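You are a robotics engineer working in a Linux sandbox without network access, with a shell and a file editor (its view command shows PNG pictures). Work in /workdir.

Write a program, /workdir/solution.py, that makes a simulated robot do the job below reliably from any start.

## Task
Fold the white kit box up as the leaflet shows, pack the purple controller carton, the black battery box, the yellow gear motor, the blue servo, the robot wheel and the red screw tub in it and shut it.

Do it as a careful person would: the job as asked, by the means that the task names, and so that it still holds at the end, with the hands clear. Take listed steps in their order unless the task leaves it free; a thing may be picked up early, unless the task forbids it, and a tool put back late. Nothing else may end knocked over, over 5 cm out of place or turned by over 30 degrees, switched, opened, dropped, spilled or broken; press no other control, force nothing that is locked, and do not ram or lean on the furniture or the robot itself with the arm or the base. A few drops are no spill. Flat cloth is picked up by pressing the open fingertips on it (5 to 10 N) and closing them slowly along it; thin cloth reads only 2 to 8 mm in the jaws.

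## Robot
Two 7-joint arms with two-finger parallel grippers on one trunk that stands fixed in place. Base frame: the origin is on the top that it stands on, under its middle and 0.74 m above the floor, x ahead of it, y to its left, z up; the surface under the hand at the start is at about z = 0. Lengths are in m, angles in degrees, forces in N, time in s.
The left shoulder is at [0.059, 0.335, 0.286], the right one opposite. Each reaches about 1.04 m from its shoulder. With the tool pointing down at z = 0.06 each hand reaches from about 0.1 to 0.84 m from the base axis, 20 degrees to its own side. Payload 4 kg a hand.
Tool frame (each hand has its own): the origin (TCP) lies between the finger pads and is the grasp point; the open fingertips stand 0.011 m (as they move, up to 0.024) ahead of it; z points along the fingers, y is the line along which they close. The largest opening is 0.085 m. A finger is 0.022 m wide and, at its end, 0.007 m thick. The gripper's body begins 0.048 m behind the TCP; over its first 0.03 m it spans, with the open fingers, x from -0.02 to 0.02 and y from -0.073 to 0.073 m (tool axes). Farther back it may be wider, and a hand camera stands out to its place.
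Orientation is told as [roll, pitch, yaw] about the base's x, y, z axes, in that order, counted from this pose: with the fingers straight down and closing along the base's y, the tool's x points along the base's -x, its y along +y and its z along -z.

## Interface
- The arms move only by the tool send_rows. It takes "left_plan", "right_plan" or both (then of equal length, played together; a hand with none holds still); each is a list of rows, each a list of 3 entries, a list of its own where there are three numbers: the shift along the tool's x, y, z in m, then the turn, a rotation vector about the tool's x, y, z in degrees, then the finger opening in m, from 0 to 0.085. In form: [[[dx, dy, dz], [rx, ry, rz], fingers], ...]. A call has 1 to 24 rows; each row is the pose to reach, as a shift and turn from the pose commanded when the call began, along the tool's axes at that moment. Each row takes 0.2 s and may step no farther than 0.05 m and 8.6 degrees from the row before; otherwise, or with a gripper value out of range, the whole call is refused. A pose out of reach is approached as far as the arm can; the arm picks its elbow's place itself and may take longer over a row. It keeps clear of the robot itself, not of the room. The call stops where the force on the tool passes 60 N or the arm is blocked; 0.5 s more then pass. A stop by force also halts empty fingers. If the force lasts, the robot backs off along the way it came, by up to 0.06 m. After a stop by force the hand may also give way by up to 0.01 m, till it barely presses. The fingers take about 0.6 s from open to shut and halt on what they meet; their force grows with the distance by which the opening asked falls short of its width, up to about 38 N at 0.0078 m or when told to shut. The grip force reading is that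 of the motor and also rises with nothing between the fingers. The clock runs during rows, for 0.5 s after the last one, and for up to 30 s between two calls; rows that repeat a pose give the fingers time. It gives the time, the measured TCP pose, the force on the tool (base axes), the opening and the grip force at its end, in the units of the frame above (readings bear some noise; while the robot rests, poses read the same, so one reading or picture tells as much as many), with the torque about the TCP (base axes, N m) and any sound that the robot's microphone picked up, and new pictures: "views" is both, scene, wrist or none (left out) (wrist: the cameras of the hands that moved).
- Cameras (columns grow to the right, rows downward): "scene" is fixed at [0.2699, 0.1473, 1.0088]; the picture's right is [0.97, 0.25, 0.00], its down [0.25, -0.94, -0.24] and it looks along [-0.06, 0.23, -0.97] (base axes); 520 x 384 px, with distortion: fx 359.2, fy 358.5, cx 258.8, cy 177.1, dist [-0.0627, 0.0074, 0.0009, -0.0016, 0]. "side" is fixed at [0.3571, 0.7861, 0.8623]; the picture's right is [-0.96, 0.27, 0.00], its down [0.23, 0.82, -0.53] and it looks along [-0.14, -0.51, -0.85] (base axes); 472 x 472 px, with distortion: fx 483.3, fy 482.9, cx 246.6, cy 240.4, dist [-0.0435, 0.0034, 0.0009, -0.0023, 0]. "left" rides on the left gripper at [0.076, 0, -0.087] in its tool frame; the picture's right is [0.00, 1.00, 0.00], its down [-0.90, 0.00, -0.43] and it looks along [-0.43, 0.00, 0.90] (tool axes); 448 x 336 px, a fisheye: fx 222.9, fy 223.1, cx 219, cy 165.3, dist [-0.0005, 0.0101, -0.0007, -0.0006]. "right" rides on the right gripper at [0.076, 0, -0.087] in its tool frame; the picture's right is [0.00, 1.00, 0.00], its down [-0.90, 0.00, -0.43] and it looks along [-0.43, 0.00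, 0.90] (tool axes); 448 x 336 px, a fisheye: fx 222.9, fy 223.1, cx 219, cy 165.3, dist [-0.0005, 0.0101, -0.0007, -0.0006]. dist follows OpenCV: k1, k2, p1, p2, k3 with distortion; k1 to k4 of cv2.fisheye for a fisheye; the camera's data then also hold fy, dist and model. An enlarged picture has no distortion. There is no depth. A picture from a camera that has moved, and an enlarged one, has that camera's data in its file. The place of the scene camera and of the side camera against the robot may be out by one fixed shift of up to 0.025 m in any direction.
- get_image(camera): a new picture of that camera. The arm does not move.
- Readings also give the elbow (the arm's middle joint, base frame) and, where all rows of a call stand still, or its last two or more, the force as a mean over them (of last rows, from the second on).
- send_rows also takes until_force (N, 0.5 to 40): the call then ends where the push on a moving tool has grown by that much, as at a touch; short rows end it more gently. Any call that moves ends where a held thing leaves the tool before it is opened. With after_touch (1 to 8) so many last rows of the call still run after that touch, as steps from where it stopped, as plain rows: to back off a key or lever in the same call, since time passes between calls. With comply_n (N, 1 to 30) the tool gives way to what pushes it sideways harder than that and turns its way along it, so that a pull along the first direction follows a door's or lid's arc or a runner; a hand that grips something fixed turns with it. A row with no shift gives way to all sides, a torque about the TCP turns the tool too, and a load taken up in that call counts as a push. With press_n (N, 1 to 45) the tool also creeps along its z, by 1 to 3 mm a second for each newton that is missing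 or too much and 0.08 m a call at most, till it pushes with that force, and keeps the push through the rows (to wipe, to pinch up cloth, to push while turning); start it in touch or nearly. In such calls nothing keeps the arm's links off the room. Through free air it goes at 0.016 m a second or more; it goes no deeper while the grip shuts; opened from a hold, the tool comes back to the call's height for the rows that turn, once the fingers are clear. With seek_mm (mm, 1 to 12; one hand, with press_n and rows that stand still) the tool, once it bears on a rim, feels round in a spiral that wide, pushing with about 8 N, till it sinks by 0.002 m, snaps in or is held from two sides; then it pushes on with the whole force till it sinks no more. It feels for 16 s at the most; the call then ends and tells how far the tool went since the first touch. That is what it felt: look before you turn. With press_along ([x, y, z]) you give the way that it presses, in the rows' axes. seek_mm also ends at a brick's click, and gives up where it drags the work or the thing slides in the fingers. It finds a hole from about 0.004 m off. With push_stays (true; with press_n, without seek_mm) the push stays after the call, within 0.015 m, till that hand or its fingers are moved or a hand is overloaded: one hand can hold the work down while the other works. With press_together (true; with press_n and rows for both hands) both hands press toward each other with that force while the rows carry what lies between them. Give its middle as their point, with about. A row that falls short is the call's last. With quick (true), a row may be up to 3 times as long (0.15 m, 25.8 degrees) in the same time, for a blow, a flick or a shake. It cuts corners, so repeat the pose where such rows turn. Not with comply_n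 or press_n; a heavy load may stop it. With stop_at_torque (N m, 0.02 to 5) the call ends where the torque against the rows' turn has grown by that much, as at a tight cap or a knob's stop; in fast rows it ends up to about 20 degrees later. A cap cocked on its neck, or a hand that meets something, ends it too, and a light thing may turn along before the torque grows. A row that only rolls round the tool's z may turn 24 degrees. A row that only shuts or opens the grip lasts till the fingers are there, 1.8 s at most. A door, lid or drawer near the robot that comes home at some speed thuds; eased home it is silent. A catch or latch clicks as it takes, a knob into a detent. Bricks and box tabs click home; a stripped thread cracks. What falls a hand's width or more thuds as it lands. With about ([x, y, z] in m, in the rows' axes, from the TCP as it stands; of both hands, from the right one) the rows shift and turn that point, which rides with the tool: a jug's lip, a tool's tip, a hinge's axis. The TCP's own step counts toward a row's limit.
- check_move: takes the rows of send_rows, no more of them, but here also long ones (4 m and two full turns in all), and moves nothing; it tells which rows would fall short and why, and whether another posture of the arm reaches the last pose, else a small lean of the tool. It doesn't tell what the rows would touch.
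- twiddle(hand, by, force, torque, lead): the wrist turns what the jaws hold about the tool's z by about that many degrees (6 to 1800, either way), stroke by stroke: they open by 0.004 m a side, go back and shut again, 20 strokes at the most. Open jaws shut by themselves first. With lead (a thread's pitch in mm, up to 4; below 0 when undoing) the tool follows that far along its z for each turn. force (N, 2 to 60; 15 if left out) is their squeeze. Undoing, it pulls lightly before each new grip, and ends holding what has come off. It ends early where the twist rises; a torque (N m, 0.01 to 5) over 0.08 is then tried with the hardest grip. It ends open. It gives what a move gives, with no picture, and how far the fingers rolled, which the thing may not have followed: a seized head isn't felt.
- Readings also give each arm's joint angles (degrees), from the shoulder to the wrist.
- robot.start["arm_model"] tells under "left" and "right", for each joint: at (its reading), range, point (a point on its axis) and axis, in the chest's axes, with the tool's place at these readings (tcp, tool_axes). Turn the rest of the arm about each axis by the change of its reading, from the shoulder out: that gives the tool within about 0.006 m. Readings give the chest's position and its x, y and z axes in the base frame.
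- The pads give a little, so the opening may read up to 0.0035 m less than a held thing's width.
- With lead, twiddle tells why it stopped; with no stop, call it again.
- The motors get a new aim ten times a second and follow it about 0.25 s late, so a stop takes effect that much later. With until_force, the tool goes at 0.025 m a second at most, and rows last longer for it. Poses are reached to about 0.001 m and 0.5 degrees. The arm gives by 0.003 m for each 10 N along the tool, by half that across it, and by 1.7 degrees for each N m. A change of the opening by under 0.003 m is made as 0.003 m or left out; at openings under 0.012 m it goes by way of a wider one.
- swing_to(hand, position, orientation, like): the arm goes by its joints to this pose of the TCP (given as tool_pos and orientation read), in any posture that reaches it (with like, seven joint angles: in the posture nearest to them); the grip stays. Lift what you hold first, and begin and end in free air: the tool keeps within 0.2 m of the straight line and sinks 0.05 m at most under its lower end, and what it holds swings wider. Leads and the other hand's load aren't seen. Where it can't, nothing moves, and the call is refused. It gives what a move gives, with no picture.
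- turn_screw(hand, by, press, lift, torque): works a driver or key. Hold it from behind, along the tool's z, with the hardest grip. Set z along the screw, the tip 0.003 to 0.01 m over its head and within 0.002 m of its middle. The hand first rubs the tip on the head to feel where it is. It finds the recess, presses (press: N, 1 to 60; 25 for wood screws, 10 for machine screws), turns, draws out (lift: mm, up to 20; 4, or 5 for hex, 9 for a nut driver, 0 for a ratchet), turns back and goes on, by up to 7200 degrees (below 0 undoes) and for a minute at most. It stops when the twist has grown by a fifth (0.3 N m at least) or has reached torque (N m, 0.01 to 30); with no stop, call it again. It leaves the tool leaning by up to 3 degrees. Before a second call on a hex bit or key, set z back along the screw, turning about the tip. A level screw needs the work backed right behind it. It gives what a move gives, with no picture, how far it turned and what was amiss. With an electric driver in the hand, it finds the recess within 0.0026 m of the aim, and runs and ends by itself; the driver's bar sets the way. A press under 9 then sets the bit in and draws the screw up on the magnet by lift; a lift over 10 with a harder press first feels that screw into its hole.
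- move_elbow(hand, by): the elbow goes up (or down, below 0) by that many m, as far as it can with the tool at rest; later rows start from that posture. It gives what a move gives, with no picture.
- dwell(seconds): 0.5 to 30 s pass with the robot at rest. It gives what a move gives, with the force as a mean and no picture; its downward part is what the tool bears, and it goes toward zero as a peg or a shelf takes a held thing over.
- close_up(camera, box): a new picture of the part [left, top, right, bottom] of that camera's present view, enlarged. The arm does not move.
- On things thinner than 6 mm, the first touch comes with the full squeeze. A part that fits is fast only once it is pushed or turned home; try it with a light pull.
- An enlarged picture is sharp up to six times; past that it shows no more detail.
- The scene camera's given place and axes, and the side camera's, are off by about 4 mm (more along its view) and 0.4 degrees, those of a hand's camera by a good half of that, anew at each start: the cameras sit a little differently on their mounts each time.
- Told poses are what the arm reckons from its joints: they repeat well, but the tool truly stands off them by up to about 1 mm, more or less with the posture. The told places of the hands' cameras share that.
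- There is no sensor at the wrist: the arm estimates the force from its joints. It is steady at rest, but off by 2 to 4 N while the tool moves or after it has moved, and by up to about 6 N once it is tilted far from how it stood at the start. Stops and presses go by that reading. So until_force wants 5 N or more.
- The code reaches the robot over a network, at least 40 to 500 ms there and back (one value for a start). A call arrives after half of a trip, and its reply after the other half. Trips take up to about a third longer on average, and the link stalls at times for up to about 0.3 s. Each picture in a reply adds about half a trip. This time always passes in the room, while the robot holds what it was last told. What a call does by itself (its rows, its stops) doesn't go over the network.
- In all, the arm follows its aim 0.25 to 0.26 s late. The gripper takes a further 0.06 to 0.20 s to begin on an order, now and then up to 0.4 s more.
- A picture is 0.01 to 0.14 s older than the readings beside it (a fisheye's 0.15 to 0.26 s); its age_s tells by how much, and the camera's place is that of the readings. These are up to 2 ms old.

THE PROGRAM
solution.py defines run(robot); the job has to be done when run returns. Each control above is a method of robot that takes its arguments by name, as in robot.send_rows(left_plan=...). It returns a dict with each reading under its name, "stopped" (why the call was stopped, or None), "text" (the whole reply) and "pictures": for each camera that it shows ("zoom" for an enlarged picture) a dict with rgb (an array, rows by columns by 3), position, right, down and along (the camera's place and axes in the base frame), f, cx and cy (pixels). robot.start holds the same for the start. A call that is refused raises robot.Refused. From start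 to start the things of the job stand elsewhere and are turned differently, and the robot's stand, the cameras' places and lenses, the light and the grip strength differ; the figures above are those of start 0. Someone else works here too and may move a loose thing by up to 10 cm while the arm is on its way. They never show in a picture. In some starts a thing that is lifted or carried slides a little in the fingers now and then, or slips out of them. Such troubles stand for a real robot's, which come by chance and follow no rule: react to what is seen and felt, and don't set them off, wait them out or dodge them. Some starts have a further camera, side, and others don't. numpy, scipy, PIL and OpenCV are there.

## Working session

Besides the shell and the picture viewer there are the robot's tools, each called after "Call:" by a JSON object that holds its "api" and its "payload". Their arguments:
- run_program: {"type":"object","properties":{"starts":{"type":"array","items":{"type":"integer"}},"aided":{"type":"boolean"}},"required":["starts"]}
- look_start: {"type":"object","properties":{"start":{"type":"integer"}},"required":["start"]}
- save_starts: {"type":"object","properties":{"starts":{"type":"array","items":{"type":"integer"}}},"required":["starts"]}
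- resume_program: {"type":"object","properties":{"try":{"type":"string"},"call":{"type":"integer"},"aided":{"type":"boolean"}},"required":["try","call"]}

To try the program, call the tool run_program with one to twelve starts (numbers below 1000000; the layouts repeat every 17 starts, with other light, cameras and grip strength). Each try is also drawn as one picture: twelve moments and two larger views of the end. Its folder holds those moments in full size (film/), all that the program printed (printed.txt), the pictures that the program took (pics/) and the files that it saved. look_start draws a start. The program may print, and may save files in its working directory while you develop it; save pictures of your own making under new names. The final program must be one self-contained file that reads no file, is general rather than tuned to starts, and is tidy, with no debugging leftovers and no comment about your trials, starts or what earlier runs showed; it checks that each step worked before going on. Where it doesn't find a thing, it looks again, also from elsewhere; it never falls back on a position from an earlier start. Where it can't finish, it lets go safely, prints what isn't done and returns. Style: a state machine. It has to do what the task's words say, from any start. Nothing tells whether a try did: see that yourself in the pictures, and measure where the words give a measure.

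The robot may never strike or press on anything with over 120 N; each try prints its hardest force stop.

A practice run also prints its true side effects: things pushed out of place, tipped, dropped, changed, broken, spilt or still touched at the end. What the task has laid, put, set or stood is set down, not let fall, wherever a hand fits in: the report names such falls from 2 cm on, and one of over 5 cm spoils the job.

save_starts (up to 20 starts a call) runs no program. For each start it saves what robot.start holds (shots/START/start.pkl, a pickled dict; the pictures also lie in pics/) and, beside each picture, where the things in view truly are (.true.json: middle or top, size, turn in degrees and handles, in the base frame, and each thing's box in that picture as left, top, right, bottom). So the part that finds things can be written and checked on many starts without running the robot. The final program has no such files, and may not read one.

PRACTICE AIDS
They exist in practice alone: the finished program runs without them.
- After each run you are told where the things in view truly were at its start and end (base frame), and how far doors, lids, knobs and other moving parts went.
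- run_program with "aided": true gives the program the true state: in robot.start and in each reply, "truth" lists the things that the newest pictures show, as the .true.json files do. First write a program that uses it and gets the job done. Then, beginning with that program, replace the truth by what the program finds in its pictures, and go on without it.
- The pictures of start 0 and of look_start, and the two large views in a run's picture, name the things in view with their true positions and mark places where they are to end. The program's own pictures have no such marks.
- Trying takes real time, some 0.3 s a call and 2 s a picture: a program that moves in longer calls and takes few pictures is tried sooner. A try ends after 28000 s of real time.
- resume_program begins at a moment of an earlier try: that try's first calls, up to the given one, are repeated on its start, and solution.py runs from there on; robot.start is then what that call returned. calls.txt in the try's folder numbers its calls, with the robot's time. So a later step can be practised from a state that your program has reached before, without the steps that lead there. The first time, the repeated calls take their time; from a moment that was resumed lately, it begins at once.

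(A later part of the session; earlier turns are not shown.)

```bash
cd /workdir && ls && cat src/10_geometry.py
```

```text
base.py
e1.py
e2.py
e2b.py
e3.py
e4.py
e5.py
e6.py
geo0.py
lib.py
mk.sh
mos.py
pics
runs
sheet.py
shots
solution.py
src
start0
t1.py
top.py
v
import itertools

import cv2
import numpy as np
from scipy import ndimage, optimize
from scipy.spatial.transform import Rotation

# ---------------------------------------------------------------- geometry

X, Y, Z = np.eye(3)
TOOL_DOWN = np.diag([-1.0, 1.0, -1.0])
HANDS = ("left", "right")
OTHER = {"left": "right", "right": "left"}


class Trouble(Exception):
    """A step did not work out."""


def vec(*values):
    return np.array(values, float)


def unit(v):
    return v / np.maximum(np.linalg.norm(v, axis=-1, keepdims=True), 1e-12)


def dot(a, b):
    return np.sum(a * b, -1)


def turn(axis, degrees):
    return Rotation.from_rotvec(unit(np.asarray(axis, float)) * np.radians(degrees)).as_matrix()


def wrap(degrees, period=360.0):
    return (degrees + period / 2) % period - period / 2


def polar(radius, degrees):
    return radius * np.cos(np.radians(degrees)), radius * np.sin(np.radians(degrees))


class Frame:
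    """A rigid placement: origin and axes (columns) in the parent's frame."""

    def __init__(self, origin=(0, 0, 0), axes=np.eye(3)):
        self.origin, self.axes = np.array(origin, float), np.array(axes, float)

    @classmethod
    def on_table(cls, x, y, yaw):
        return cls((x, y, 0), turn(Z, yaw))

    @property
    def yaw(self):
        return np.degrees(np.arctan2(self.axes[1, 0], self.axes[0, 0]))

    def __call__(self, points):
        return np.asarray(points, float) @ self.axes.T + self.origin

    def local(self, points):
        return (np.asarray(points, float) - self.origin) @ self.axes

    def __matmul__(self, other):
        return Frame(self(other.origin), self.axes @ other.axes)

    def moved(self, dx, dy, dyaw=0.0):
        return self @ Frame.on_table(dx, dy, dyaw)


class Block:
    """An obstacle: a box between two corners of a frame."""

    def __init__(self, frame, low, high):
        low, high = np.minimum(low, high), np.maximum(low, high)
        self.frame, self.half = Frame(frame((low + high) / 2), frame.axes), (high - low) / 2

    def distance(self, points):
        d = np.abs(self.frame.local(points)) - self.half
        out = np.maximum(d, 0)
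        return np.sqrt(np.einsum("...i,...i", out, out)) + np.minimum(d.max(-1), 0)


class Post:
    """An obstacle: an upright cylinder."""

    def __init__(self, x, y, radius, foot, top):
        self.x, self.y, self.radius, self.foot, self.top = x, y, radius, foot, top

    def distance(self, points):
        a = np.hypot(points[..., 0] - self.x, points[..., 1] - self.y) - self.radius
        b = np.maximum(points[..., 2] - self.top, self.foot - points[..., 2])
        return np.hypot(np.maximum(a, 0), np.maximum(b, 0)) + np.minimum(np.maximum(a, b), 0)


def clearance(obstacles, points, radii=0.0):
    """The least distance of spheres (last but one axis) from the obstacles."""
    least = np.full(points.shape[:-2], 1.0)
    for obstacle in obstacles:
        least = np.minimum(least, (obstacle.distance(points) - radii).min(-1))
    return least


# ---------------------------------------------------------------- the blank
# Box frame: origin under the middle of the floor, x to the box's right, y towards the lid.

CARD = 0.0016
HALF_X, HALF_Y, HEIGHT = 0.101, 0.0745, 0.054


class Panel:
    """A piece of the blank: its parent, a point of its crease, the way it lies from there, its outline (mm)."""

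    def __init__(self, parent, crease, outward, outline):
        self.parent = parent
        self.outline = np.c_[np.array(outline, float) / 1000, np.full(len(outline), CARD / 2)]
        self.outward = vec(*outward, 0)
        self.crease = vec(crease[0] / 1000, crease[1] / 1000, CARD / 2)
        self.length = ((self.outline - self.crease) @ self.outward).max()
        self.hinge = Frame(self.crease * (1, 1, 0), np.c_[self.outward, np.cross(Z, self.outward), Z])

    def bend(self, degrees):
        axes = turn(np.cross(self.outward, Z), degrees)
        return Frame(self.crease - axes @ self.crease, axes)


def mirrored(half):
    return half + [(-x, y) for x, y in reversed(half)]


def blank_panels():
    panels = {
        "floor": Panel(None, (0, 0), (1, 0), mirrored([(101, -74.8), (101, 74.3)])),
        "front wall": Panel("floor", (0, -74.8), (0, -1), mirrored([(102, -74.8), (102, -127.8)])),
        "wall top": Panel("front wall", (0, -127.8), (0, -1), mirrored([(99, -127.8), (99, -132.6)])),
        "inner wall": Panel("wall top", (0, -132.6), (0, -1), mirrored(
            [(99, -132.6), (96, -184.7), (74, -184.7), (72, -186.7), (41, -186.7), (39, -184.7)])),
        "back wall": Panel("floor", (0, 74.3), (0, 1), mirrored([(101.7, 74.3), (101.7, 128.5)])),
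        "lid": Panel("back wall", (0, 128.5), (0, 1), mirrored([(97.3, 128.5), (97.3, 272.5)])),
        "tuck flap": Panel("lid", (0, 272.5), (0, 1), mirrored([(93.3, 272.5), (81.6, 319)])),
    }
    side = [(101, -72.5), (154.2, -72.5), (154.2, 72.5), (101, 72.5)]
    ear = [(103.4, 72.2), (152.6, 72.2), (152.6, 112.8), (142.8, 132.4), (103.4, 132.4)]
    wing = [(97.3, 135.3), (107.3, 137.8), (116.8, 144.3), (125, 154.3), (134.2, 168.8), (143.6, 186.5),
            (143.6, 250.4), (97.3, 269)]
    for name, s in (("left", -1), ("right", 1)):
        panels[name + " side"] = Panel("floor", (s * 101, 0), (s, 0), [(s * x, y) for x, y in side])
        for end, e in (("front", -1), ("back", 1)):
            panels[f"{name} {end} ear"] = Panel(name + " side", (s * 128, e * 72.2), (0, e),
                                                [(s * x, e * y) for x, y in ear])
        panels[name + " wing"] = Panel("lid", (s * 97.3, 218), (s, 0), [(s * x, y) for x, y in wing])
    return panels


PANELS = blank_panels()


def panel_frames(box, folds):
    """Where each panel is, for the box's frame and its creases' angles."""
    frames = {None: box}
    for name, panel in PANELS.items():
        frames[name] = frames[panel.parent] @ panel.bend(folds.get(name, 0.0))
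    return frames


def standing_blocks(box, folds, but=()):
    """The panels that are off the table, as obstacles."""
    frames = panel_frames(box, folds)
    return [Block(frames[name], panel.outline.min(0) - CARD / 2, panel.outline.max(0) + CARD / 2)
            for name, panel in PANELS.items()
            if name not in but and frames[name](panel.outline)[:, 2].max() > 0.01]


def dense_outline(outline, step):
    ends = np.roll(outline, -1, 0)
    counts = np.ceil(np.linalg.norm(ends - outline, axis=1) / step).astype(int)
    return np.concatenate([np.linspace(a, b, n, endpoint=False) for a, b, n in zip(outline, ends, counts)])


RIMS = {name: dense_outline(panel.outline, 0.02) for name, panel in PANELS.items()}


def rim_points(box, folds):
    frames = panel_frames(box, folds)
    return np.concatenate([frames[name](rim) for name, rim in RIMS.items()])
```

```bash
cd /workdir && cat src/20_planner.py && cat base.py && cat e6.py && cat mk.sh
```

```text
# ---------------------------------------------------------------- arms and their planning

UPPER_ARM, FOREARM, WRIST_TO_TCP = 0.4208, 0.3143, 0.3095
ARM_FOOT = {"left": (0.06, 0.33), "right": (0.06, -0.33)}
SHOULDER_Z = 0.286
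JOINT_LIMITS = np.radians([175, 126, 175, 145, 175, 117, 175])
FINGER_HALF_WIDTH, FINGER_THICKNESS, WIDEST = 0.011, 0.007, 0.085
STAND = [Post(0, 0, 0.047, 0, 0.085), Post(-0.008, 0, 0.02, 0, 1.2),
         Block(Frame(), vec(-0.115, -0.035, 0.07), vec(0.055, 0.03, 0.115))]
STAND += [Post(x, y, radius, foot, top) for x, y in ARM_FOOT.values()
          for radius, foot, top in ((0.049, 0, 0.2), (0.068, 0.2, 0.335))]

# The hand and wrist as spheres in the tool's frame: x, y, z, radius.
HAND_BODY = np.array([
    (0, 0, -0.088, 0.036), (0, 0, -0.12, 0.041), (0, 0, -0.155, 0.042), (0, 0, -0.195, 0.042),
    (0, 0, -0.235, 0.043), (0, 0, -0.272, 0.046), (0, 0, -WRIST_TO_TCP, 0.056), (0.082, 0, -0.095, 0.024),
    (0.062, -0.028, -0.15, 0.023), (0.062, 0.028, -0.15, 0.023), (-0.046, 0, -0.108, 0.024)])
TIPS = 4
UPPER_STEPS, FORE_STEPS = np.linspace(0.25, 1, 6), np.linspace(0.18, 0.84, 5)
LIMB_RADII = np.r_[np.full(5, 0.052), 0.066, np.full(5, 0.048)]
HAND_RADII = np.r_[np.repeat([0.009, 0.011, 0.014, 0.019, 0.017], 2), HAND_BODY[:, 3]]
ARM_RADII = np.r_[HAND_RADII, LIMB_RADII]


def tip_ahead(width):
    """How far the fingertips stand ahead of the TCP at this opening."""
    sine = (width / 2 - 0.0057) / 0.0575
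    return 0.011 + 0.0575 * (np.sqrt(1 - sine * sine) - 0.7654)


def hand_spheres(position, axes, width):
    """Centres of the hand's spheres; the first TIPS of them are the fingertips."""
    width = np.asarray(width, float)
    half, tip, opening = width / 2, tip_ahead(width), width / WIDEST
    finger = [(half + 0.002, tip - 0.009), (half + 0.004, tip - 0.024), (half + 0.013, tip - 0.042),
              (half * 0.6 + 0.024, tip - 0.062), (0.049 + 0.007 * opening, -0.064 - 0.02 * opening)]
    local = np.stack([np.stack([0 * y, s * y, z], -1) for y, z in finger for s in (-1, 1)], -2)
    body = np.broadcast_to(HAND_BODY[:, :3], width.shape + (len(HAND_BODY), 3))
    return np.concatenate([local, body], -2) @ np.swapaxes(axes, -1, -2) + position[..., None, :]


def limb_spheres(shoulder, elbow, wrist):
    upper = shoulder + UPPER_STEPS[:, None] * (elbow - shoulder)[..., None, :]
    fore = elbow[..., None, :] + FORE_STEPS[:, None] * (wrist - elbow)[..., None, :]
    return np.concatenate([upper, fore], -2)


def gap_between(spheres, others, other_radii):
    """The least distance of each arm posture (spheres) from a cloud of other spheres."""
    a, b = spheres.reshape(-1, 3).astype(np.float32), others.reshape(-1, 3).astype(np.float32)
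    squares = (a * a).sum(1)[:, None] + (b * b).sum(1) - 2 * a @ b.T
    reach = np.resize(other_radii, len(b)).astype(np.float32)
    nearest = (np.sqrt(np.maximum(squares, 0)) - reach).min(1)
    return (nearest.reshape(spheres.shape[:-1]) - ARM_RADII).min(-1)


def signed_angle(a, b, axis):
    return np.arctan2(dot(np.cross(a, b), axis), dot(a, b))


class Arm:
    """Kinematics of one arm."""

    def __init__(self, hand, start):
        model, chest = start["arm_model"][hand], np.array(start["chest position"])
        self.hand, self.shoulder = hand, vec(*ARM_FOOT[hand], SHOULDER_Z)
        self.zero, self.points = np.radians(model["at"]), np.array(model["point"]) + chest
        self.pivots, self.tcp = unit(np.array(model["axis"])), np.array(model["tcp"]) + chest
        self.tool = Rotation.from_matrix(np.array(model["tool_axes"]).T).as_matrix()
        twist = -np.sign(self.pivots[0, 2])
        self.signs = vec(twist, 1, twist, 1, twist, 1, twist)

    def forward(self, joints):
        """TCP, tool axes and each joint's point and axis for rows of joint angles."""
        count = len(joints)
        axes, shift, points, pivots = np.tile(np.eye(3), (count, 1, 1)), np.zeros((count, 3)), [], []
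        for point, pivot, angles in zip(self.points, self.pivots, (joints - self.zero).T):
            points.append(axes @ point + shift)
            pivots.append(axes @ pivot)
            axes = axes @ Rotation.from_rotvec(angles[:, None] * pivot).as_matrix()
            shift = points[-1] - axes @ point
        return axes @ self.tcp + shift, axes @ self.tool, np.stack(points, 1), np.stack(pivots, 1)

    def spheres(self, joints, width):
        position, axes, points, _ = self.forward(joints)
        return np.concatenate([hand_spheres(position, axes, np.full(len(joints), width)),
                               limb_spheres(self.shoulder, points[:, 3], points[:, 5])], -2)

    def inverse(self, position, axes, swivel):
        """Near joint angles, the limbs' spheres and the room left in the joints (as a length)."""
        wrist = position - axes[..., 2] * WRIST_TO_TCP
        span = np.linalg.norm(wrist - self.shoulder, axis=-1, keepdims=True)
        line, reach = unit(wrist - self.shoulder), np.clip(span, 0.15, UPPER_ARM + FOREARM - 1e-3)
        side = unit(np.cross(Z, line))
        out = np.cos(swivel)[..., None] * np.cross(line, side) + np.sin(swivel)[..., None] * side
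        along = (UPPER_ARM ** 2 - FOREARM ** 2 + reach ** 2) / (2 * reach)
        elbow = self.shoulder + along * line + np.sqrt(np.maximum(UPPER_ARM ** 2 - along ** 2, 0)) * out
        upper, fore, tool = unit(elbow - self.shoulder), unit(wrist - elbow), axes[..., 2]
        pivot4 = unit(np.cross(upper, fore))
        pivot2, pivot6 = unit(np.cross(Z, upper)), unit(np.cross(fore, tool))
        pivot2 = pivot2 * np.where(dot(pivot2, pivot4) < -0.3, -1, 1)[..., None]
        pivot6 = pivot6 * np.where(dot(pivot6, pivot4) < -0.3, -1, 1)[..., None]
        joints = self.signs * np.stack([
            np.arctan2(pivot2[..., 0], pivot2[..., 1]), signed_angle(Z, upper, pivot2),
            signed_angle(pivot2, pivot4, upper), signed_angle(upper, fore, pivot4),
            signed_angle(pivot4, pivot6, fore), signed_angle(fore, tool, pivot6),
            signed_angle(pivot6, -axes[..., 1], tool)], -1)
        room = ((JOINT_LIMITS - np.abs(joints)) * (0.1, 0.1, 0.1, 0.2, 0.1, 0.15, 0.09)).min(-1)
        room = np.minimum(room, UPPER_ARM + FOREARM - 0.008 - span[..., 0])
        room = np.minimum(room, 0.1 * np.abs(joints[..., 5]))
        return joints, limb_spheres(self.shoulder, elbow, wrist), room

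    def refine(self, joints, position, axes):
        """The joint angles next to these that reach the pose exactly."""
        for _ in range(8):
            tcp, tool, points, pivots = (a[0] for a in self.forward(joints[None]))
            error = np.r_[position - tcp, 0.3 * Rotation.from_matrix(axes @ tool.T).as_rotvec()]
            jacobian = np.r_[np.cross(pivots, tcp - points).T, 0.3 * pivots.T]
            joints = joints + jacobian.T @ np.linalg.solve(jacobian @ jacobian.T + 2e-4 * np.eye(6), error)
        return joints


class Path:
    """Tool poses to pass in turn, with a price for liking it less and a note for its user."""

    def __init__(self, poses, price=0.0, **note):
        self.poses, self.price, self.note = poses, price, note

    def placed(self, frame):
        return Path([(frame(p), frame.axes @ axes, w) for p, axes, w in self.poses], self.price, **self.note)


class Options:
    """Paths of equal length in the frame of the work, stacked for trying them all at once."""

    def __init__(self, paths):
        self.paths = paths
        self.positions, self.axes, self.widths = (
            np.array([[pose[i] for pose in path.poses] for path in paths]) for i in range(3))
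        self.prices = np.array([path.price for path in paths])
        self.spheres = hand_spheres(self.positions, self.axes, self.widths)
        self.room = (self.spheres[..., TIPS + 2:, 2] - HAND_RADII[TIPS + 2:]).min((1, 2)) + 0.005

    def avoiding(self, obstacles, first_sphere=0, allowance=0.012):
        """Take obstacles into account that keep their place in the frame of the work."""
        gap = clearance(obstacles, self.spheres[..., first_sphere:, :], HAND_RADII[first_sphere:])
        self.room = np.minimum(self.room, gap.min(1) + allowance)
        return self


class Choice:
    """A path as one arm can follow it."""

    def __init__(self, hand, path, joints, spheres, room, price):
        self.hand, self.path, self.joints, self.spheres = hand, path, joints, spheres
        self.room, self.price = room, price


ENOUGH_ROOM, LEAST_ROOM = 0.03, 0.008
SWIVELS = np.radians([0, -18, 18, -38, 38])


def merit(room, price):
    return np.minimum(room, ENOUGH_ROOM) - price


class Planner:
    """Chooses hands, leans and elbows that keep clear of the room and of each other."""

    def __init__(self, start):
        self.arms = {hand: Arm(hand, start) for hand in HANDS}
        self.room = []
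        self.random = np.random.default_rng(0)

    def survey(self, hand, options, frame, joints_now=None):
        """All that one arm can do of the options: index, joints, spheres, room and price, the best first."""
        index = np.flatnonzero(options.room > LEAST_ROOM)
        hands = frame(options.spheres[index])
        room = np.minimum(options.room[index], clearance(self.room + STAND, hands, HAND_RADII).min(1, initial=1))
        keep = room > LEAST_ROOM
        count = len(SWIVELS)
        index, hands, room = (np.repeat(a[keep], count, 0) for a in (index, hands, room))
        swivel = np.tile(SWIVELS, len(index) // count)
        joints, limbs, slack = self.arms[hand].inverse(
            frame(options.positions[index]), frame.axes @ options.axes[index], swivel[:, None])
        jumps = np.abs(np.diff(joints, axis=1)).max((1, 2), initial=0)
        room = np.minimum(room, np.minimum(slack.min(1, initial=1), 0.1 * (1.0 - jumps)))
        keep = room > LEAST_ROOM
        index, hands, room, swivel, joints, limbs = (a[keep] for a in (index, hands, room, swivel, joints, limbs))
        room = np.minimum(room, clearance(self.room + STAND, limbs, LIMB_RADII).min(1, initial=1))
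        price = options.prices[index] + 0.004 * np.abs(swivel)
        if joints_now is not None:
            price = price + 0.002 * np.abs(joints[:, 0] - joints_now[hand]).max(-1, initial=0)
        order = np.argsort(-merit(room, price))
        order = order[room[order] > LEAST_ROOM]
        return index[order], joints[order], np.concatenate([hands, limbs], -2)[order], room[order], price[order]

    @staticmethod
    def pick(hand, options, frame, survey, i):
        index, joints, spheres, room, price = survey
        return Choice(hand, options.paths[index[i]].placed(frame), joints[i], spheres[i], room[i], price[i])

    def alone(self, options, frame, joints_now=None, hands=HANDS):
        """The best way for a single hand, or None."""
        surveys = {hand: self.survey(hand, options, frame, joints_now) for hand in hands}
        found = [self.pick(hand, options, frame, s, 0) for hand, s in surveys.items() if len(s[0])]
        return max(found, key=lambda c: merit(c.room, c.price), default=None)

    def together(self, work, hold, frame, joints_now=None, tries=10, pair_price=None):
        """The best working and holding hand for a step: (merit, worker, holder), or None."""
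        best = None
        for hand in HANDS:
            workers = self.survey(hand, work, frame, joints_now)
            if not len(workers[0]):
                continue
            holders = self.survey(OTHER[hand], hold, frame, joints_now)
            if not len(holders[0]):
                continue
            holders = tuple(a[self.spread(holders[2][:, -1], 25 * tries, 0.02)] for a in holders)
            for i in self.spread(workers[2][:, -1], tries, 0.07):
                if best and merit(workers[3][i], workers[4][i]) < best[0]:
                    break
                room = np.minimum(np.minimum(holders[3], workers[3][i]),
                                  gap_between(holders[2][:, -1], workers[2][i], ARM_RADII) - 0.008)
                price = holders[4] + workers[4][i]
                if pair_price:
                    price = price + pair_price(work.positions[workers[0][i], 1], hold.positions[holders[0], -1])
                merits = np.where(room > LEAST_ROOM, merit(room, price), -1)
                j = np.argmax(merits)
                if merits[j] > (best[0] if best else -1):
                    best = (merits[j], self.pick(hand, work, frame, workers, i),
                            self.pick(OTHER[hand], hold, frame, holders, j))
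        return best

    @staticmethod
    def spread(spheres, most, apart):
        """The first postures of a list that differ clearly in fingertip, wrist, camera or elbow."""
        marks = spheres[:, [0, 16, 17, len(HAND_RADII) + 5]] * np.array([1, 1, 0.6, 0.5])[:, None]
        free, chosen = np.ones(len(marks), bool), []
        while free.any() and len(chosen) < most:
            chosen.append(np.argmax(free))
            free &= np.linalg.norm(marks - marks[chosen[-1]], axis=-1).max(-1) > apart
        return np.array(chosen)

    def gaps(self, hand, joints, width, obstacles, other):
        spheres = self.arms[hand].spheres(joints, width)
        gap = np.minimum(clearance(self.room + STAND + obstacles, spheres, ARM_RADII),
                         gap_between(spheres, other, ARM_RADII) - 0.008)
        return np.minimum(gap, (spheres[..., 2] - ARM_RADII).min(-1) - 0.02), spheres[:, 0]

    def route(self, hand, start, goal, width, obstacles, other):
        """Postures to swing through from start to goal, or None."""
        arm = self.arms[hand]

        def clear(a, b):
            steps = np.linspace(0, 1, int(np.abs(b - a).max() / 0.05) + 3)[:, None]
            gap, tips = self.gaps(hand, a + steps * (b - a), width, obstacles, other)
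            stray = np.linalg.norm(tips - tips[0] - steps * (tips[-1] - tips[0]), axis=1).max()
            sink = min(tips[0, 2], tips[-1, 2]) - tips[:, 2].min()
            return gap.min() > min(0.022, gap[0] - 0.003, gap[-1] - 0.003) and stray < 0.17 and sink < 0.035

        if clear(start, goal):
            return [goal]
        for count in (60, 200, 400):
            blend = self.random.uniform(-0.1, 1.1, (count, 1)) + self.random.normal(0, 0.25, (count, 7))
            nodes = start + blend * (goal - start) + self.random.normal(0, 0.3 + count / 1500, (count, 7))
            nodes[:, [1, 3]] -= 0.15
            nodes = nodes[(np.abs(nodes) < JOINT_LIMITS - 0.12).all(1) & (nodes[:, 3] > 0.3)]
            nodes = nodes[(self.gaps(hand, nodes, width, obstacles, other)[0] > 0.04)
                          & (arm.forward(nodes)[0][:, 2] < 0.62)]
            nodes = np.r_[[start, goal], nodes]
            lengths = np.abs(nodes[:, None] - nodes).max(-1) + 0.3
            known = set()
            for _ in range(6 * count):
                chain = shortest_chain(lengths)
                if chain is None:
                    break
                for a, b in zip(chain, chain[1:]):
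                    if (a, b) not in known and not clear(nodes[a], nodes[b]):
                        lengths[a, b] = lengths[b, a] = np.inf
                        break
                    known.add((a, b))
                else:
                    return list(nodes[chain[1:]])
        return None


def shortest_chain(lengths):
    """The shortest way from node 0 to node 1, or None."""
    reach, before = lengths[0].copy(), np.zeros(len(lengths), int)
    for _ in range(4):
        through = reach[:, None] + lengths
        better = through.min(0) < reach
        before, reach = np.where(better, through.argmin(0), before), np.minimum(reach, through.min(0))
    if np.isinf(reach[1]):
        return None
    chain = [1]
    while chain[-1]:
        chain.append(before[chain[-1]])
    return chain[::-1]


import numpy as np, cv2
from scipy.spatial.transform import Rotation as Rot
np.set_printoptions(precision=4,suppress=True,linewidth=200)
R0=np.diag([-1.,1,-1])
def unit(v):
    v=np.asarray(v,float); return v/np.linalg.norm(v)
def rot(axis,deg): return Rot.from_rotvec(unit(axis)*np.radians(deg)).as_matrix()
def tip_ahead(w):
    s=(w/2-0.0057)/0.0575
    return 0.011+0.0575*(np.sqrt(1-s*s)-0.7654)
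def ori_of(R): return Rot.from_matrix(R@R0).as_euler('xyz',degrees=True).tolist()
class Bot:
    def __init__(s,robot):
        s.robot=robot; s.r=robot.start; s.cmd={}; s.T={}
        s.note(s.r)
        for h in('left','right'): s.sync(h,True)
    def note(s,r):
        s.r={**s.r,**r}
        for t in r.get('truth') or []: s.T[t['name'].replace('white kit box ','')]=t
        return r
    def pose(s,h):
        return np.array(s.r[h+'_tool_pos']),Rot.from_euler('xyz',s.r[h+'_orientation'],degrees=True).as_matrix()@R0
    def sync(s,h,w=False):
        p,R=s.pose(h); s.cmd[h]=(p,R,min(0.085,max(0,s.r[h+'_width'])) if w else s.cmd[h][2])
    def split(s,a,b,dp,da):
        rv=Rot.from_matrix(a[1].T@b[1]).as_rotvec()
        return max(1,int(np.ceil(max(np.linalg.norm(b[0]-a[0])/dp,np.degrees(np.linalg.norm(rv))/da)-1e-6)))
    def lerp(s,a,b,t):
        rv=Rot.from_matrix(a[1].T@b[1]).as_rotvec()
        return a[0]+(b[0]-a[0])*t,a[1]@Rot.from_rotvec(rv*t).as_matrix(),a[2]+(b[2]-a[2])*t
    def go(s,dp=0.04,da=8,quiet=False,**kw):
        paths={h:kw.pop(h) for h in('left','right') if h in kw}
        views=kw.pop('views',None)
        n=max(len(v) for v in paths.values()); rows={h:[] for h in paths}; cur={h:s.cmd[h] for h in paths}
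        for i in range(n):
            tg={h:v[min(i,len(v)-1)] for h,v in paths.items()}
            m=max(s.split(cur[h],tg[h],dp,da) for h in paths)
            for h in paths:
                rows[h]+=[s.lerp(cur[h],tg[h],(k+1)/m) for k in range(m)]; cur[h]=tg[h]
        N=len(next(iter(rows.values())))
        for i in range(0,N,24):
            a=dict(kw)
            for h in paths:
                p0,Q,_=s.cmd[h]
                a[h+'_plan']=[[(Q.T@(p-p0)).round(5).tolist(),Rot.from_matrix(Q.T@R).as_rotvec(degrees=True).round(3).tolist(),float(np.clip(w,0,0.085))] for p,R,w in rows[h][i:i+24]]
            if views and i+24>=N: a['views']=views
            r=s.note(s.robot.send_rows(**a))
            for h in paths: s.cmd[h]=rows[h][i:i+24][-1]
            short=[k+': '+str(v) for k,v in r.items() if 'out of reach' in k]
            if short: print('SHORT',short)
            if r['stopped'] or 'press_n' in kw or short:
                if r['stopped'] and not quiet: print('STOP',r['stopped'])
                for h in paths: s.sync(h)
                return r
        return r
    def swing(s,h,p,R,**kw):
        r=s.note(s.robot.swing_to(hand=h,position=list(map(float,p)),orientation=ori_of(R),**kw)); s.sync(h); return r
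    def look(s,cam='scene'): return s.note(s.robot.get_image(camera=cam))
    def ang(s,*names): return {n:s.T[n]['now'] for n in names if n in s.T}
    def box(s):
        t=s.T['white kit box']; return np.array([t['centre'][0],t['centre'][1],0.]),rot((0,0,1),t['yaw'])
    def stat(s,h,tag=''):
        p,R=s.pose(h); c=s.cmd[h]
        print(tag,h,'t',s.r['time'],'err',((p-c[0])*1000).round(1),round(np.degrees(Rot.from_matrix(R.T@c[1]).magnitude()),1),'F',s.r[h+'_wrist_force'],'w',s.r[h+'_width'],s.r[h+'_gripper_force'])
def project(cam,P):
    P=np.asarray(P,float); d=P-np.array(cam['position'])
    x=d@np.array(cam['right']);y=d@np.array(cam['down']);z=d@np.array(cam['along'])
    m=cam.get('model'); fx=cam['f']; fy=cam.get('fy',fx)
    if m=='fisheye':
        r=np.hypot(x,y)+1e-12; th=np.arctan2(r,z); k=cam['dist']; t2=th*th
        td=th*(1+t2*(k[0]+t2*(k[1]+t2*(k[2]+t2*k[3])))); u=x/r*td; v=y/r*td
    else:
        zz=np.maximum(z,1e-3);u=x/zz;v=y/zz
        if m=='radial':
            k1,k2,p1,p2,k3=cam['dist']; r2=np.minimum(u*u+v*v,2.5); g=1+r2*(k1+r2*(k2+r2*k3))
            u,v=u*g+2*p1*u*v+p2*(r2+2*u*u), v*g+p1*(r2+2*v*v)+2*p2*u*v
    return np.stack([cam['cx']+fx*u,cam['cy']+fy*v],-1)
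def zoom(b,cam,P,half,name=None):
    c=b.robot.start['pictures'][cam] if cam in('scene','side') else b.look(cam)['pictures'][cam]
    u,v=project(c,P); H,W=c['rgb'].shape[:2]; hh=half*H/W
    u=np.clip(u,half,W-half); v=np.clip(v,hh,H-hh)
    r=b.note(b.robot.close_up(camera=cam,box=[int(u-half),int(v-hh),int(u+half),int(v+hh)]))
    if name: cv2.imwrite(name+'.png',r['pictures']['zoom']['rgb'][:,:,::-1])
    return r['pictures']['zoom']
UP=np.array([0,0,1.])
def pinch(o,u,sgn,fing,uu,zz,phi,w,lean=0):
    """tool pose: pad-side tip corner of finger fing (-1 inner, +1 outer) at (uu,zz)"""
    a=np.radians(phi); e=u*np.cos(a)+UP*np.sin(a); z=u*np.sin(a)-UP*np.cos(a)
    y=e*sgn; R=np.stack([np.cross(y,z),y,z],1)
    R=rot(e,lean)@R if lean else R
    P=o+u*uu+UP*zz
    return P-R[:,2]*tip_ahead(w)-fing*e*w/2,R,w
def rodr(a,t):
    K=np.array([[0,-a[2],a[1]],[a[2],0,-a[0]],[-a[1],a[0],0]]); return np.eye(3)+np.sin(t)*K+(1-np.cos(t))*K@K
class Arm:
    def __init__(s,start,h):
        m=start['arm_model'][h]; c=np.array(start['chest position'])
        s.q0=np.radians(m['at']); s.lim=np.radians(m['range']); s.pt=np.array(m['point'])+c
        s.ax=np.array([unit(a) for a in m['axis']]); s.tcp=np.array(m['tcp'])+c
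        U,_,V=np.linalg.svd(np.array(m['tool_axes']).T); s.R=U@V
    def fk(s,q):
        R=np.eye(3); t=np.zeros(3); P=[];A=[]
        for i in range(7):
            P.append(R@s.pt[i]+t); A.append(R@s.ax[i])
            Q=rodr(s.ax[i],q[i]-s.q0[i]); t=t+R@(s.pt[i]-Q@s.pt[i]); R=R@Q
        return R@s.tcp+t,R@s.R,np.array(P),np.array(A)
    def ik(s,p,R,q=None,it=60):
        if q is None:
            w=p-R[:,2]*0.31-s.pt[1]; hd=np.arctan2(w[1],w[0])
            best=None
            for q7 in(-2,0,2):
                q=np.array([hd*s.ax[0][2],0.4,0,1.5,0,1.0,q7]); r=s.ik(p,R,q,it)
                if best is None or r[1]<best[1]-1e-4: best=r
            return best
        q=q.copy()
        for k in range(it):
            pp,RR,P,A=s.fk(q); e=np.r_[p-pp,0.3*Rot.from_matrix(R@RR.T).as_rotvec()]
            J=np.vstack([np.cross(A,pp-P).T,0.3*A.T]); Ji=J.T@np.linalg.inv(J@J.T+1e-4*np.eye(6))
            g=np.zeros(7); g[2]=-0.5*q[2]*(k<it-6)
            d=Ji@e+(np.eye(7)-Ji@J)@g; d*=min(1,0.5/(abs(d).max()+1e-9)); q=np.clip(q+d,s.lim[:,0]+0.03,s.lim[:,1]-0.03)
            if abs(d).max()<1e-4: break
        return q,np.linalg.norm(e)
def to(b,h,pose):
    if not hasattr(b,'arm'): b.arm={k:Arm(b.robot.start,k) for k in('left','right')} if 'arm_model' in b.robot.start else None
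    q,e=b.arm[h].ik(pose[0],pose[1])
    r=b.swing(h,pose[0],pose[1],like=np.degrees(q).round(1).tolist())
    print('to',h,np.degrees(q).round(),round(e,4),r[h+'_joint angles'],r['time'])
    if abs(pose[2]-b.cmd[h][2])>0.002: b.go(**{h:[pose]})
    else: b.cmd[h]=b.cmd[h][:2]+(pose[2],)
def tool(tip,z,x,w):
    z=unit(z); x=unit(x-z*(x@z)); R=np.stack([x,np.cross(z,x),z],1)
    return tip-z*tip_ahead(w),R,w
def run(robot):
    b=Bot(robot)
    r=b.swing('right',np.array([0.45,-0.3,0.4]),rot(UP,-90)@R0,like=[4,11,0,78,0,92,86]); print(r['text'][:150], r['stopped'],[ (k,v) for k,v in r.items() if k not in robot.start and k!='pictures'],r['right_tool_pos'])
    to(b,'right',(np.array([0.33,0.12,0.36]),rot(UP,180)@R0,0.0))
    # left hand looks at the right hand and at the pole
    z=unit([0.2,-1,-0.35]); 
    to(b,'left',tool(np.array([0.30,0.40,0.42]),z,np.array([0,0,1.]),0.085))
    r=b.look('left'); r=b.look('side'); zoom(b,'side',np.array([0.33,0.12,0.45]),90); zoom(b,'side',np.array([0,0,0.06]),50); zoom(b,'scene',np.array([0.,0.,0.06]),50)
    print(b.pose('right'))
#!/bin/bash
cd /workdir; cat base.py "$@" > solution.py
```

View /workdir/start0/pics/000_scene.png

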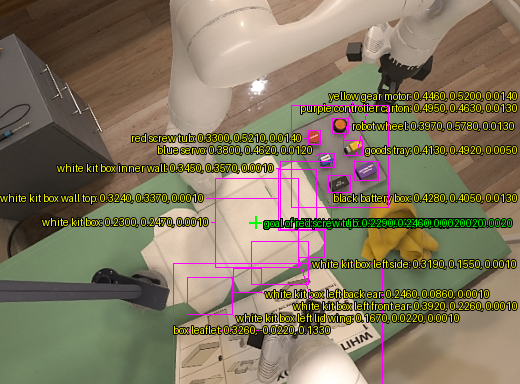

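View /workdir/v/blank.png

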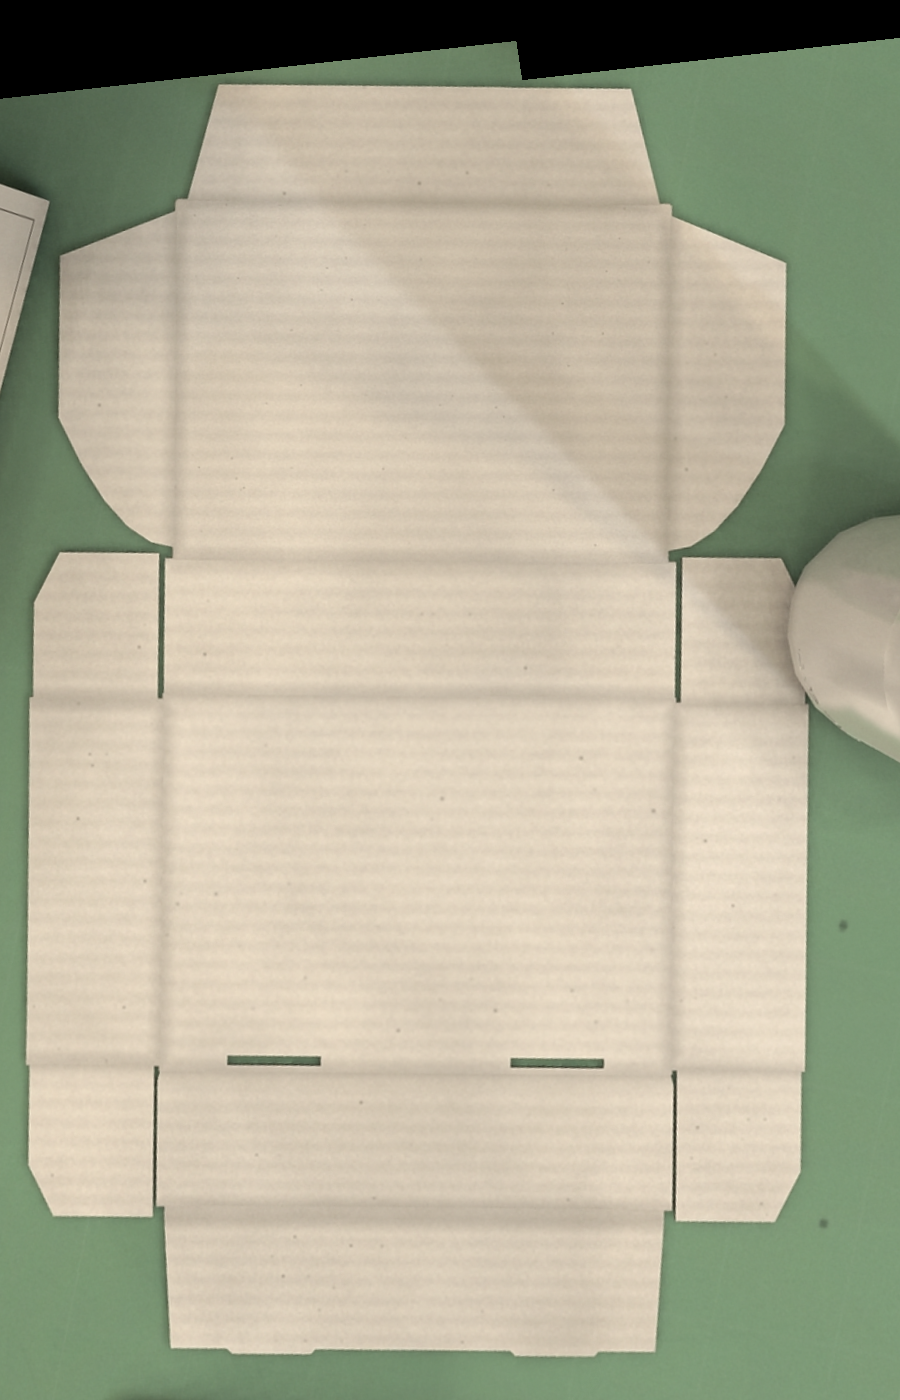

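```bash
cd /workdir && cat lib.py sheet.py e5.py && ls runs v && cat shots/1/*scene*.true.json | head -c 5000; ls shots/1
```

```text
import pickle,json,numpy as np,cv2
np.set_printoptions(precision=4,suppress=True,linewidth=200)
def project(cam,P):
    P=np.asarray(P,float); d=P-np.array(cam['position'])
    x=d@np.array(cam['right']);y=d@np.array(cam['down']);z=d@np.array(cam['along'])
    m=cam.get('model'); fx=cam['f']; fy=cam.get('fy',fx)
    if m=='fisheye':
        r=np.hypot(x,y)+1e-12; th=np.arctan2(r,z); k=cam['dist']; t2=th*th
        td=th*(1+t2*(k[0]+t2*(k[1]+t2*(k[2]+t2*k[3])))); u=x/r*td; v=y/r*td
        u=np.where(th<1.45,u,9)
    else:
        zz=np.maximum(z,1e-3);u=x/zz;v=y/zz
        if m=='radial':
            k1,k2,p1,p2,k3=cam['dist']; r2=np.minimum(u*u+v*v,2.5); g=1+r2*(k1+r2*(k2+r2*k3))
            u,v=u*g+2*p1*u*v+p2*(r2+2*u*u), v*g+p1*(r2+2*v*v)+2*p2*u*v
    return np.stack([cam['cx']+fx*u,cam['cy']+fy*v],-1)
def ortho(cam,c,yaw,xr,yr,res,z=0.001,rgb=None):
    xs=np.arange(xr[0],xr[1],res); ys=np.arange(yr[1],yr[0],-res)
    X,Y=np.meshgrid(xs,ys); a=np.radians(yaw)
    P=np.stack([c[0]+X*np.cos(a)-Y*np.sin(a),c[1]+X*np.sin(a)+Y*np.cos(a),X*0+z],-1)
    uv=project(cam,P).astype(np.float32)
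    return cv2.remap(cam['rgb'] if rgb is None else rgb,uv[...,0],uv[...,1],cv2.INTER_LINEAR)
def start(i): return pickle.load(open(f'/workdir/shots/{i}/start.pkl','rb'))
def truth(i):
    T={}
    for c in ['scene','side','left','right']:
        try:
            for t in json.load(open(f'/workdir/shots/{i}/pics/000_{c}.true.json'))['things']: T[t['name']]=t
        except FileNotFoundError: pass
    return T
def loadpic(p):
    c=json.load(open(p[:-4]+'.json')); c['rgb']=cv2.imread(p)[:,:,::-1].copy(); return c
def grid(ims,n):
    H=max(i.shape[0] for i in ims);W=max(i.shape[1] for i in ims)
    ims=[cv2.copyMakeBorder(i,0,H-i.shape[0],0,W-i.shape[1],0) for i in ims]
    while len(ims)%n: ims.append(ims[0]*0)
    return np.vstack([np.hstack(ims[r:r+n]) for r in range(0,len(ims),n)])
import sys,glob,os
from lib import *
# usage: sheet.py run pattern ncol [first last] ; crop via env CROP=l,t,r,b ; SC scale
run=sys.argv[1]
d=sorted(glob.glob('runs/*'))[-1] if run=='-' else glob.glob(f'runs/{int(run):03d}_*')[0]
fs=sorted(glob.glob(f'{d}/{sys.argv[2]}'))
if len(sys.argv)>4: fs=eval('fs['+sys.argv[4]+']')
ims=[]
for f in fs:
    im=cv2.imread(f)
    if os.environ.get('CROP'):
        l,t,r,b=map(int,os.environ['CROP'].split(',')); im=im[t:b,l:r]
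    sc=float(os.environ.get('SC',1)); im=cv2.resize(im,None,fx=sc,fy=sc,interpolation=cv2.INTER_AREA if sc<1 else cv2.INTER_CUBIC)
    cv2.putText(im,os.path.basename(f)[:-4],(3,14),0,0.5,(0,0,255),1); ims.append(im)
cv2.imwrite('v/a.png',grid(ims,int(sys.argv[3]))); print(d,len(ims))
def run(robot):
    b=Bot(robot); h='right'; c,B=b.box()
    def S(tag):
        b.look('scene'); cc,BB=b.box(); F=B.T@b.r[h+'_wrist_force']; p,R=b.pose(h)
        print(tag,'F',F.round(1),(B.T@(p-c)*1000).round(),(B.T@(cc-c)*1000).round(),b.T['white kit box']['yaw'])
    def P(x,y,z): return tool(c+B@[x,y,z],np.array([-0.2,0.1,-1]),np.array([1.,0,0]),0.06)
    to(b,h,P(-0.02,-0.05,0.33))
    b.go(right=[P(-0.02,-0.05,0.02)]); b.go(right=[P(-0.02,-0.05,0.002)],dp=0.004); S('down')
    b.go(right=[P(-0.02,-0.08,0.002)],dp=0.005); S('fwd')
    b.go(right=[P(0.02,-0.08,0.002)],dp=0.005); S('right')
    b.go(right=[P(0.06,-0.08,0.002)],dp=0.005); S('right')
    b.go(right=[P(0.06,-0.08,0.1)]); S('up')
    print(b.r['text'])
runs:
002_start13
003_start6
004_start1
005_start1
006_start1
007_start1
008_start1
009_start1
010_start1
011_start12
012_start12
012_start13
012_start5

v:
a.png
b.png
blank.png
pics
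start.pklcat: 'shots/1/*scene*.true.json': No such file or directory
```

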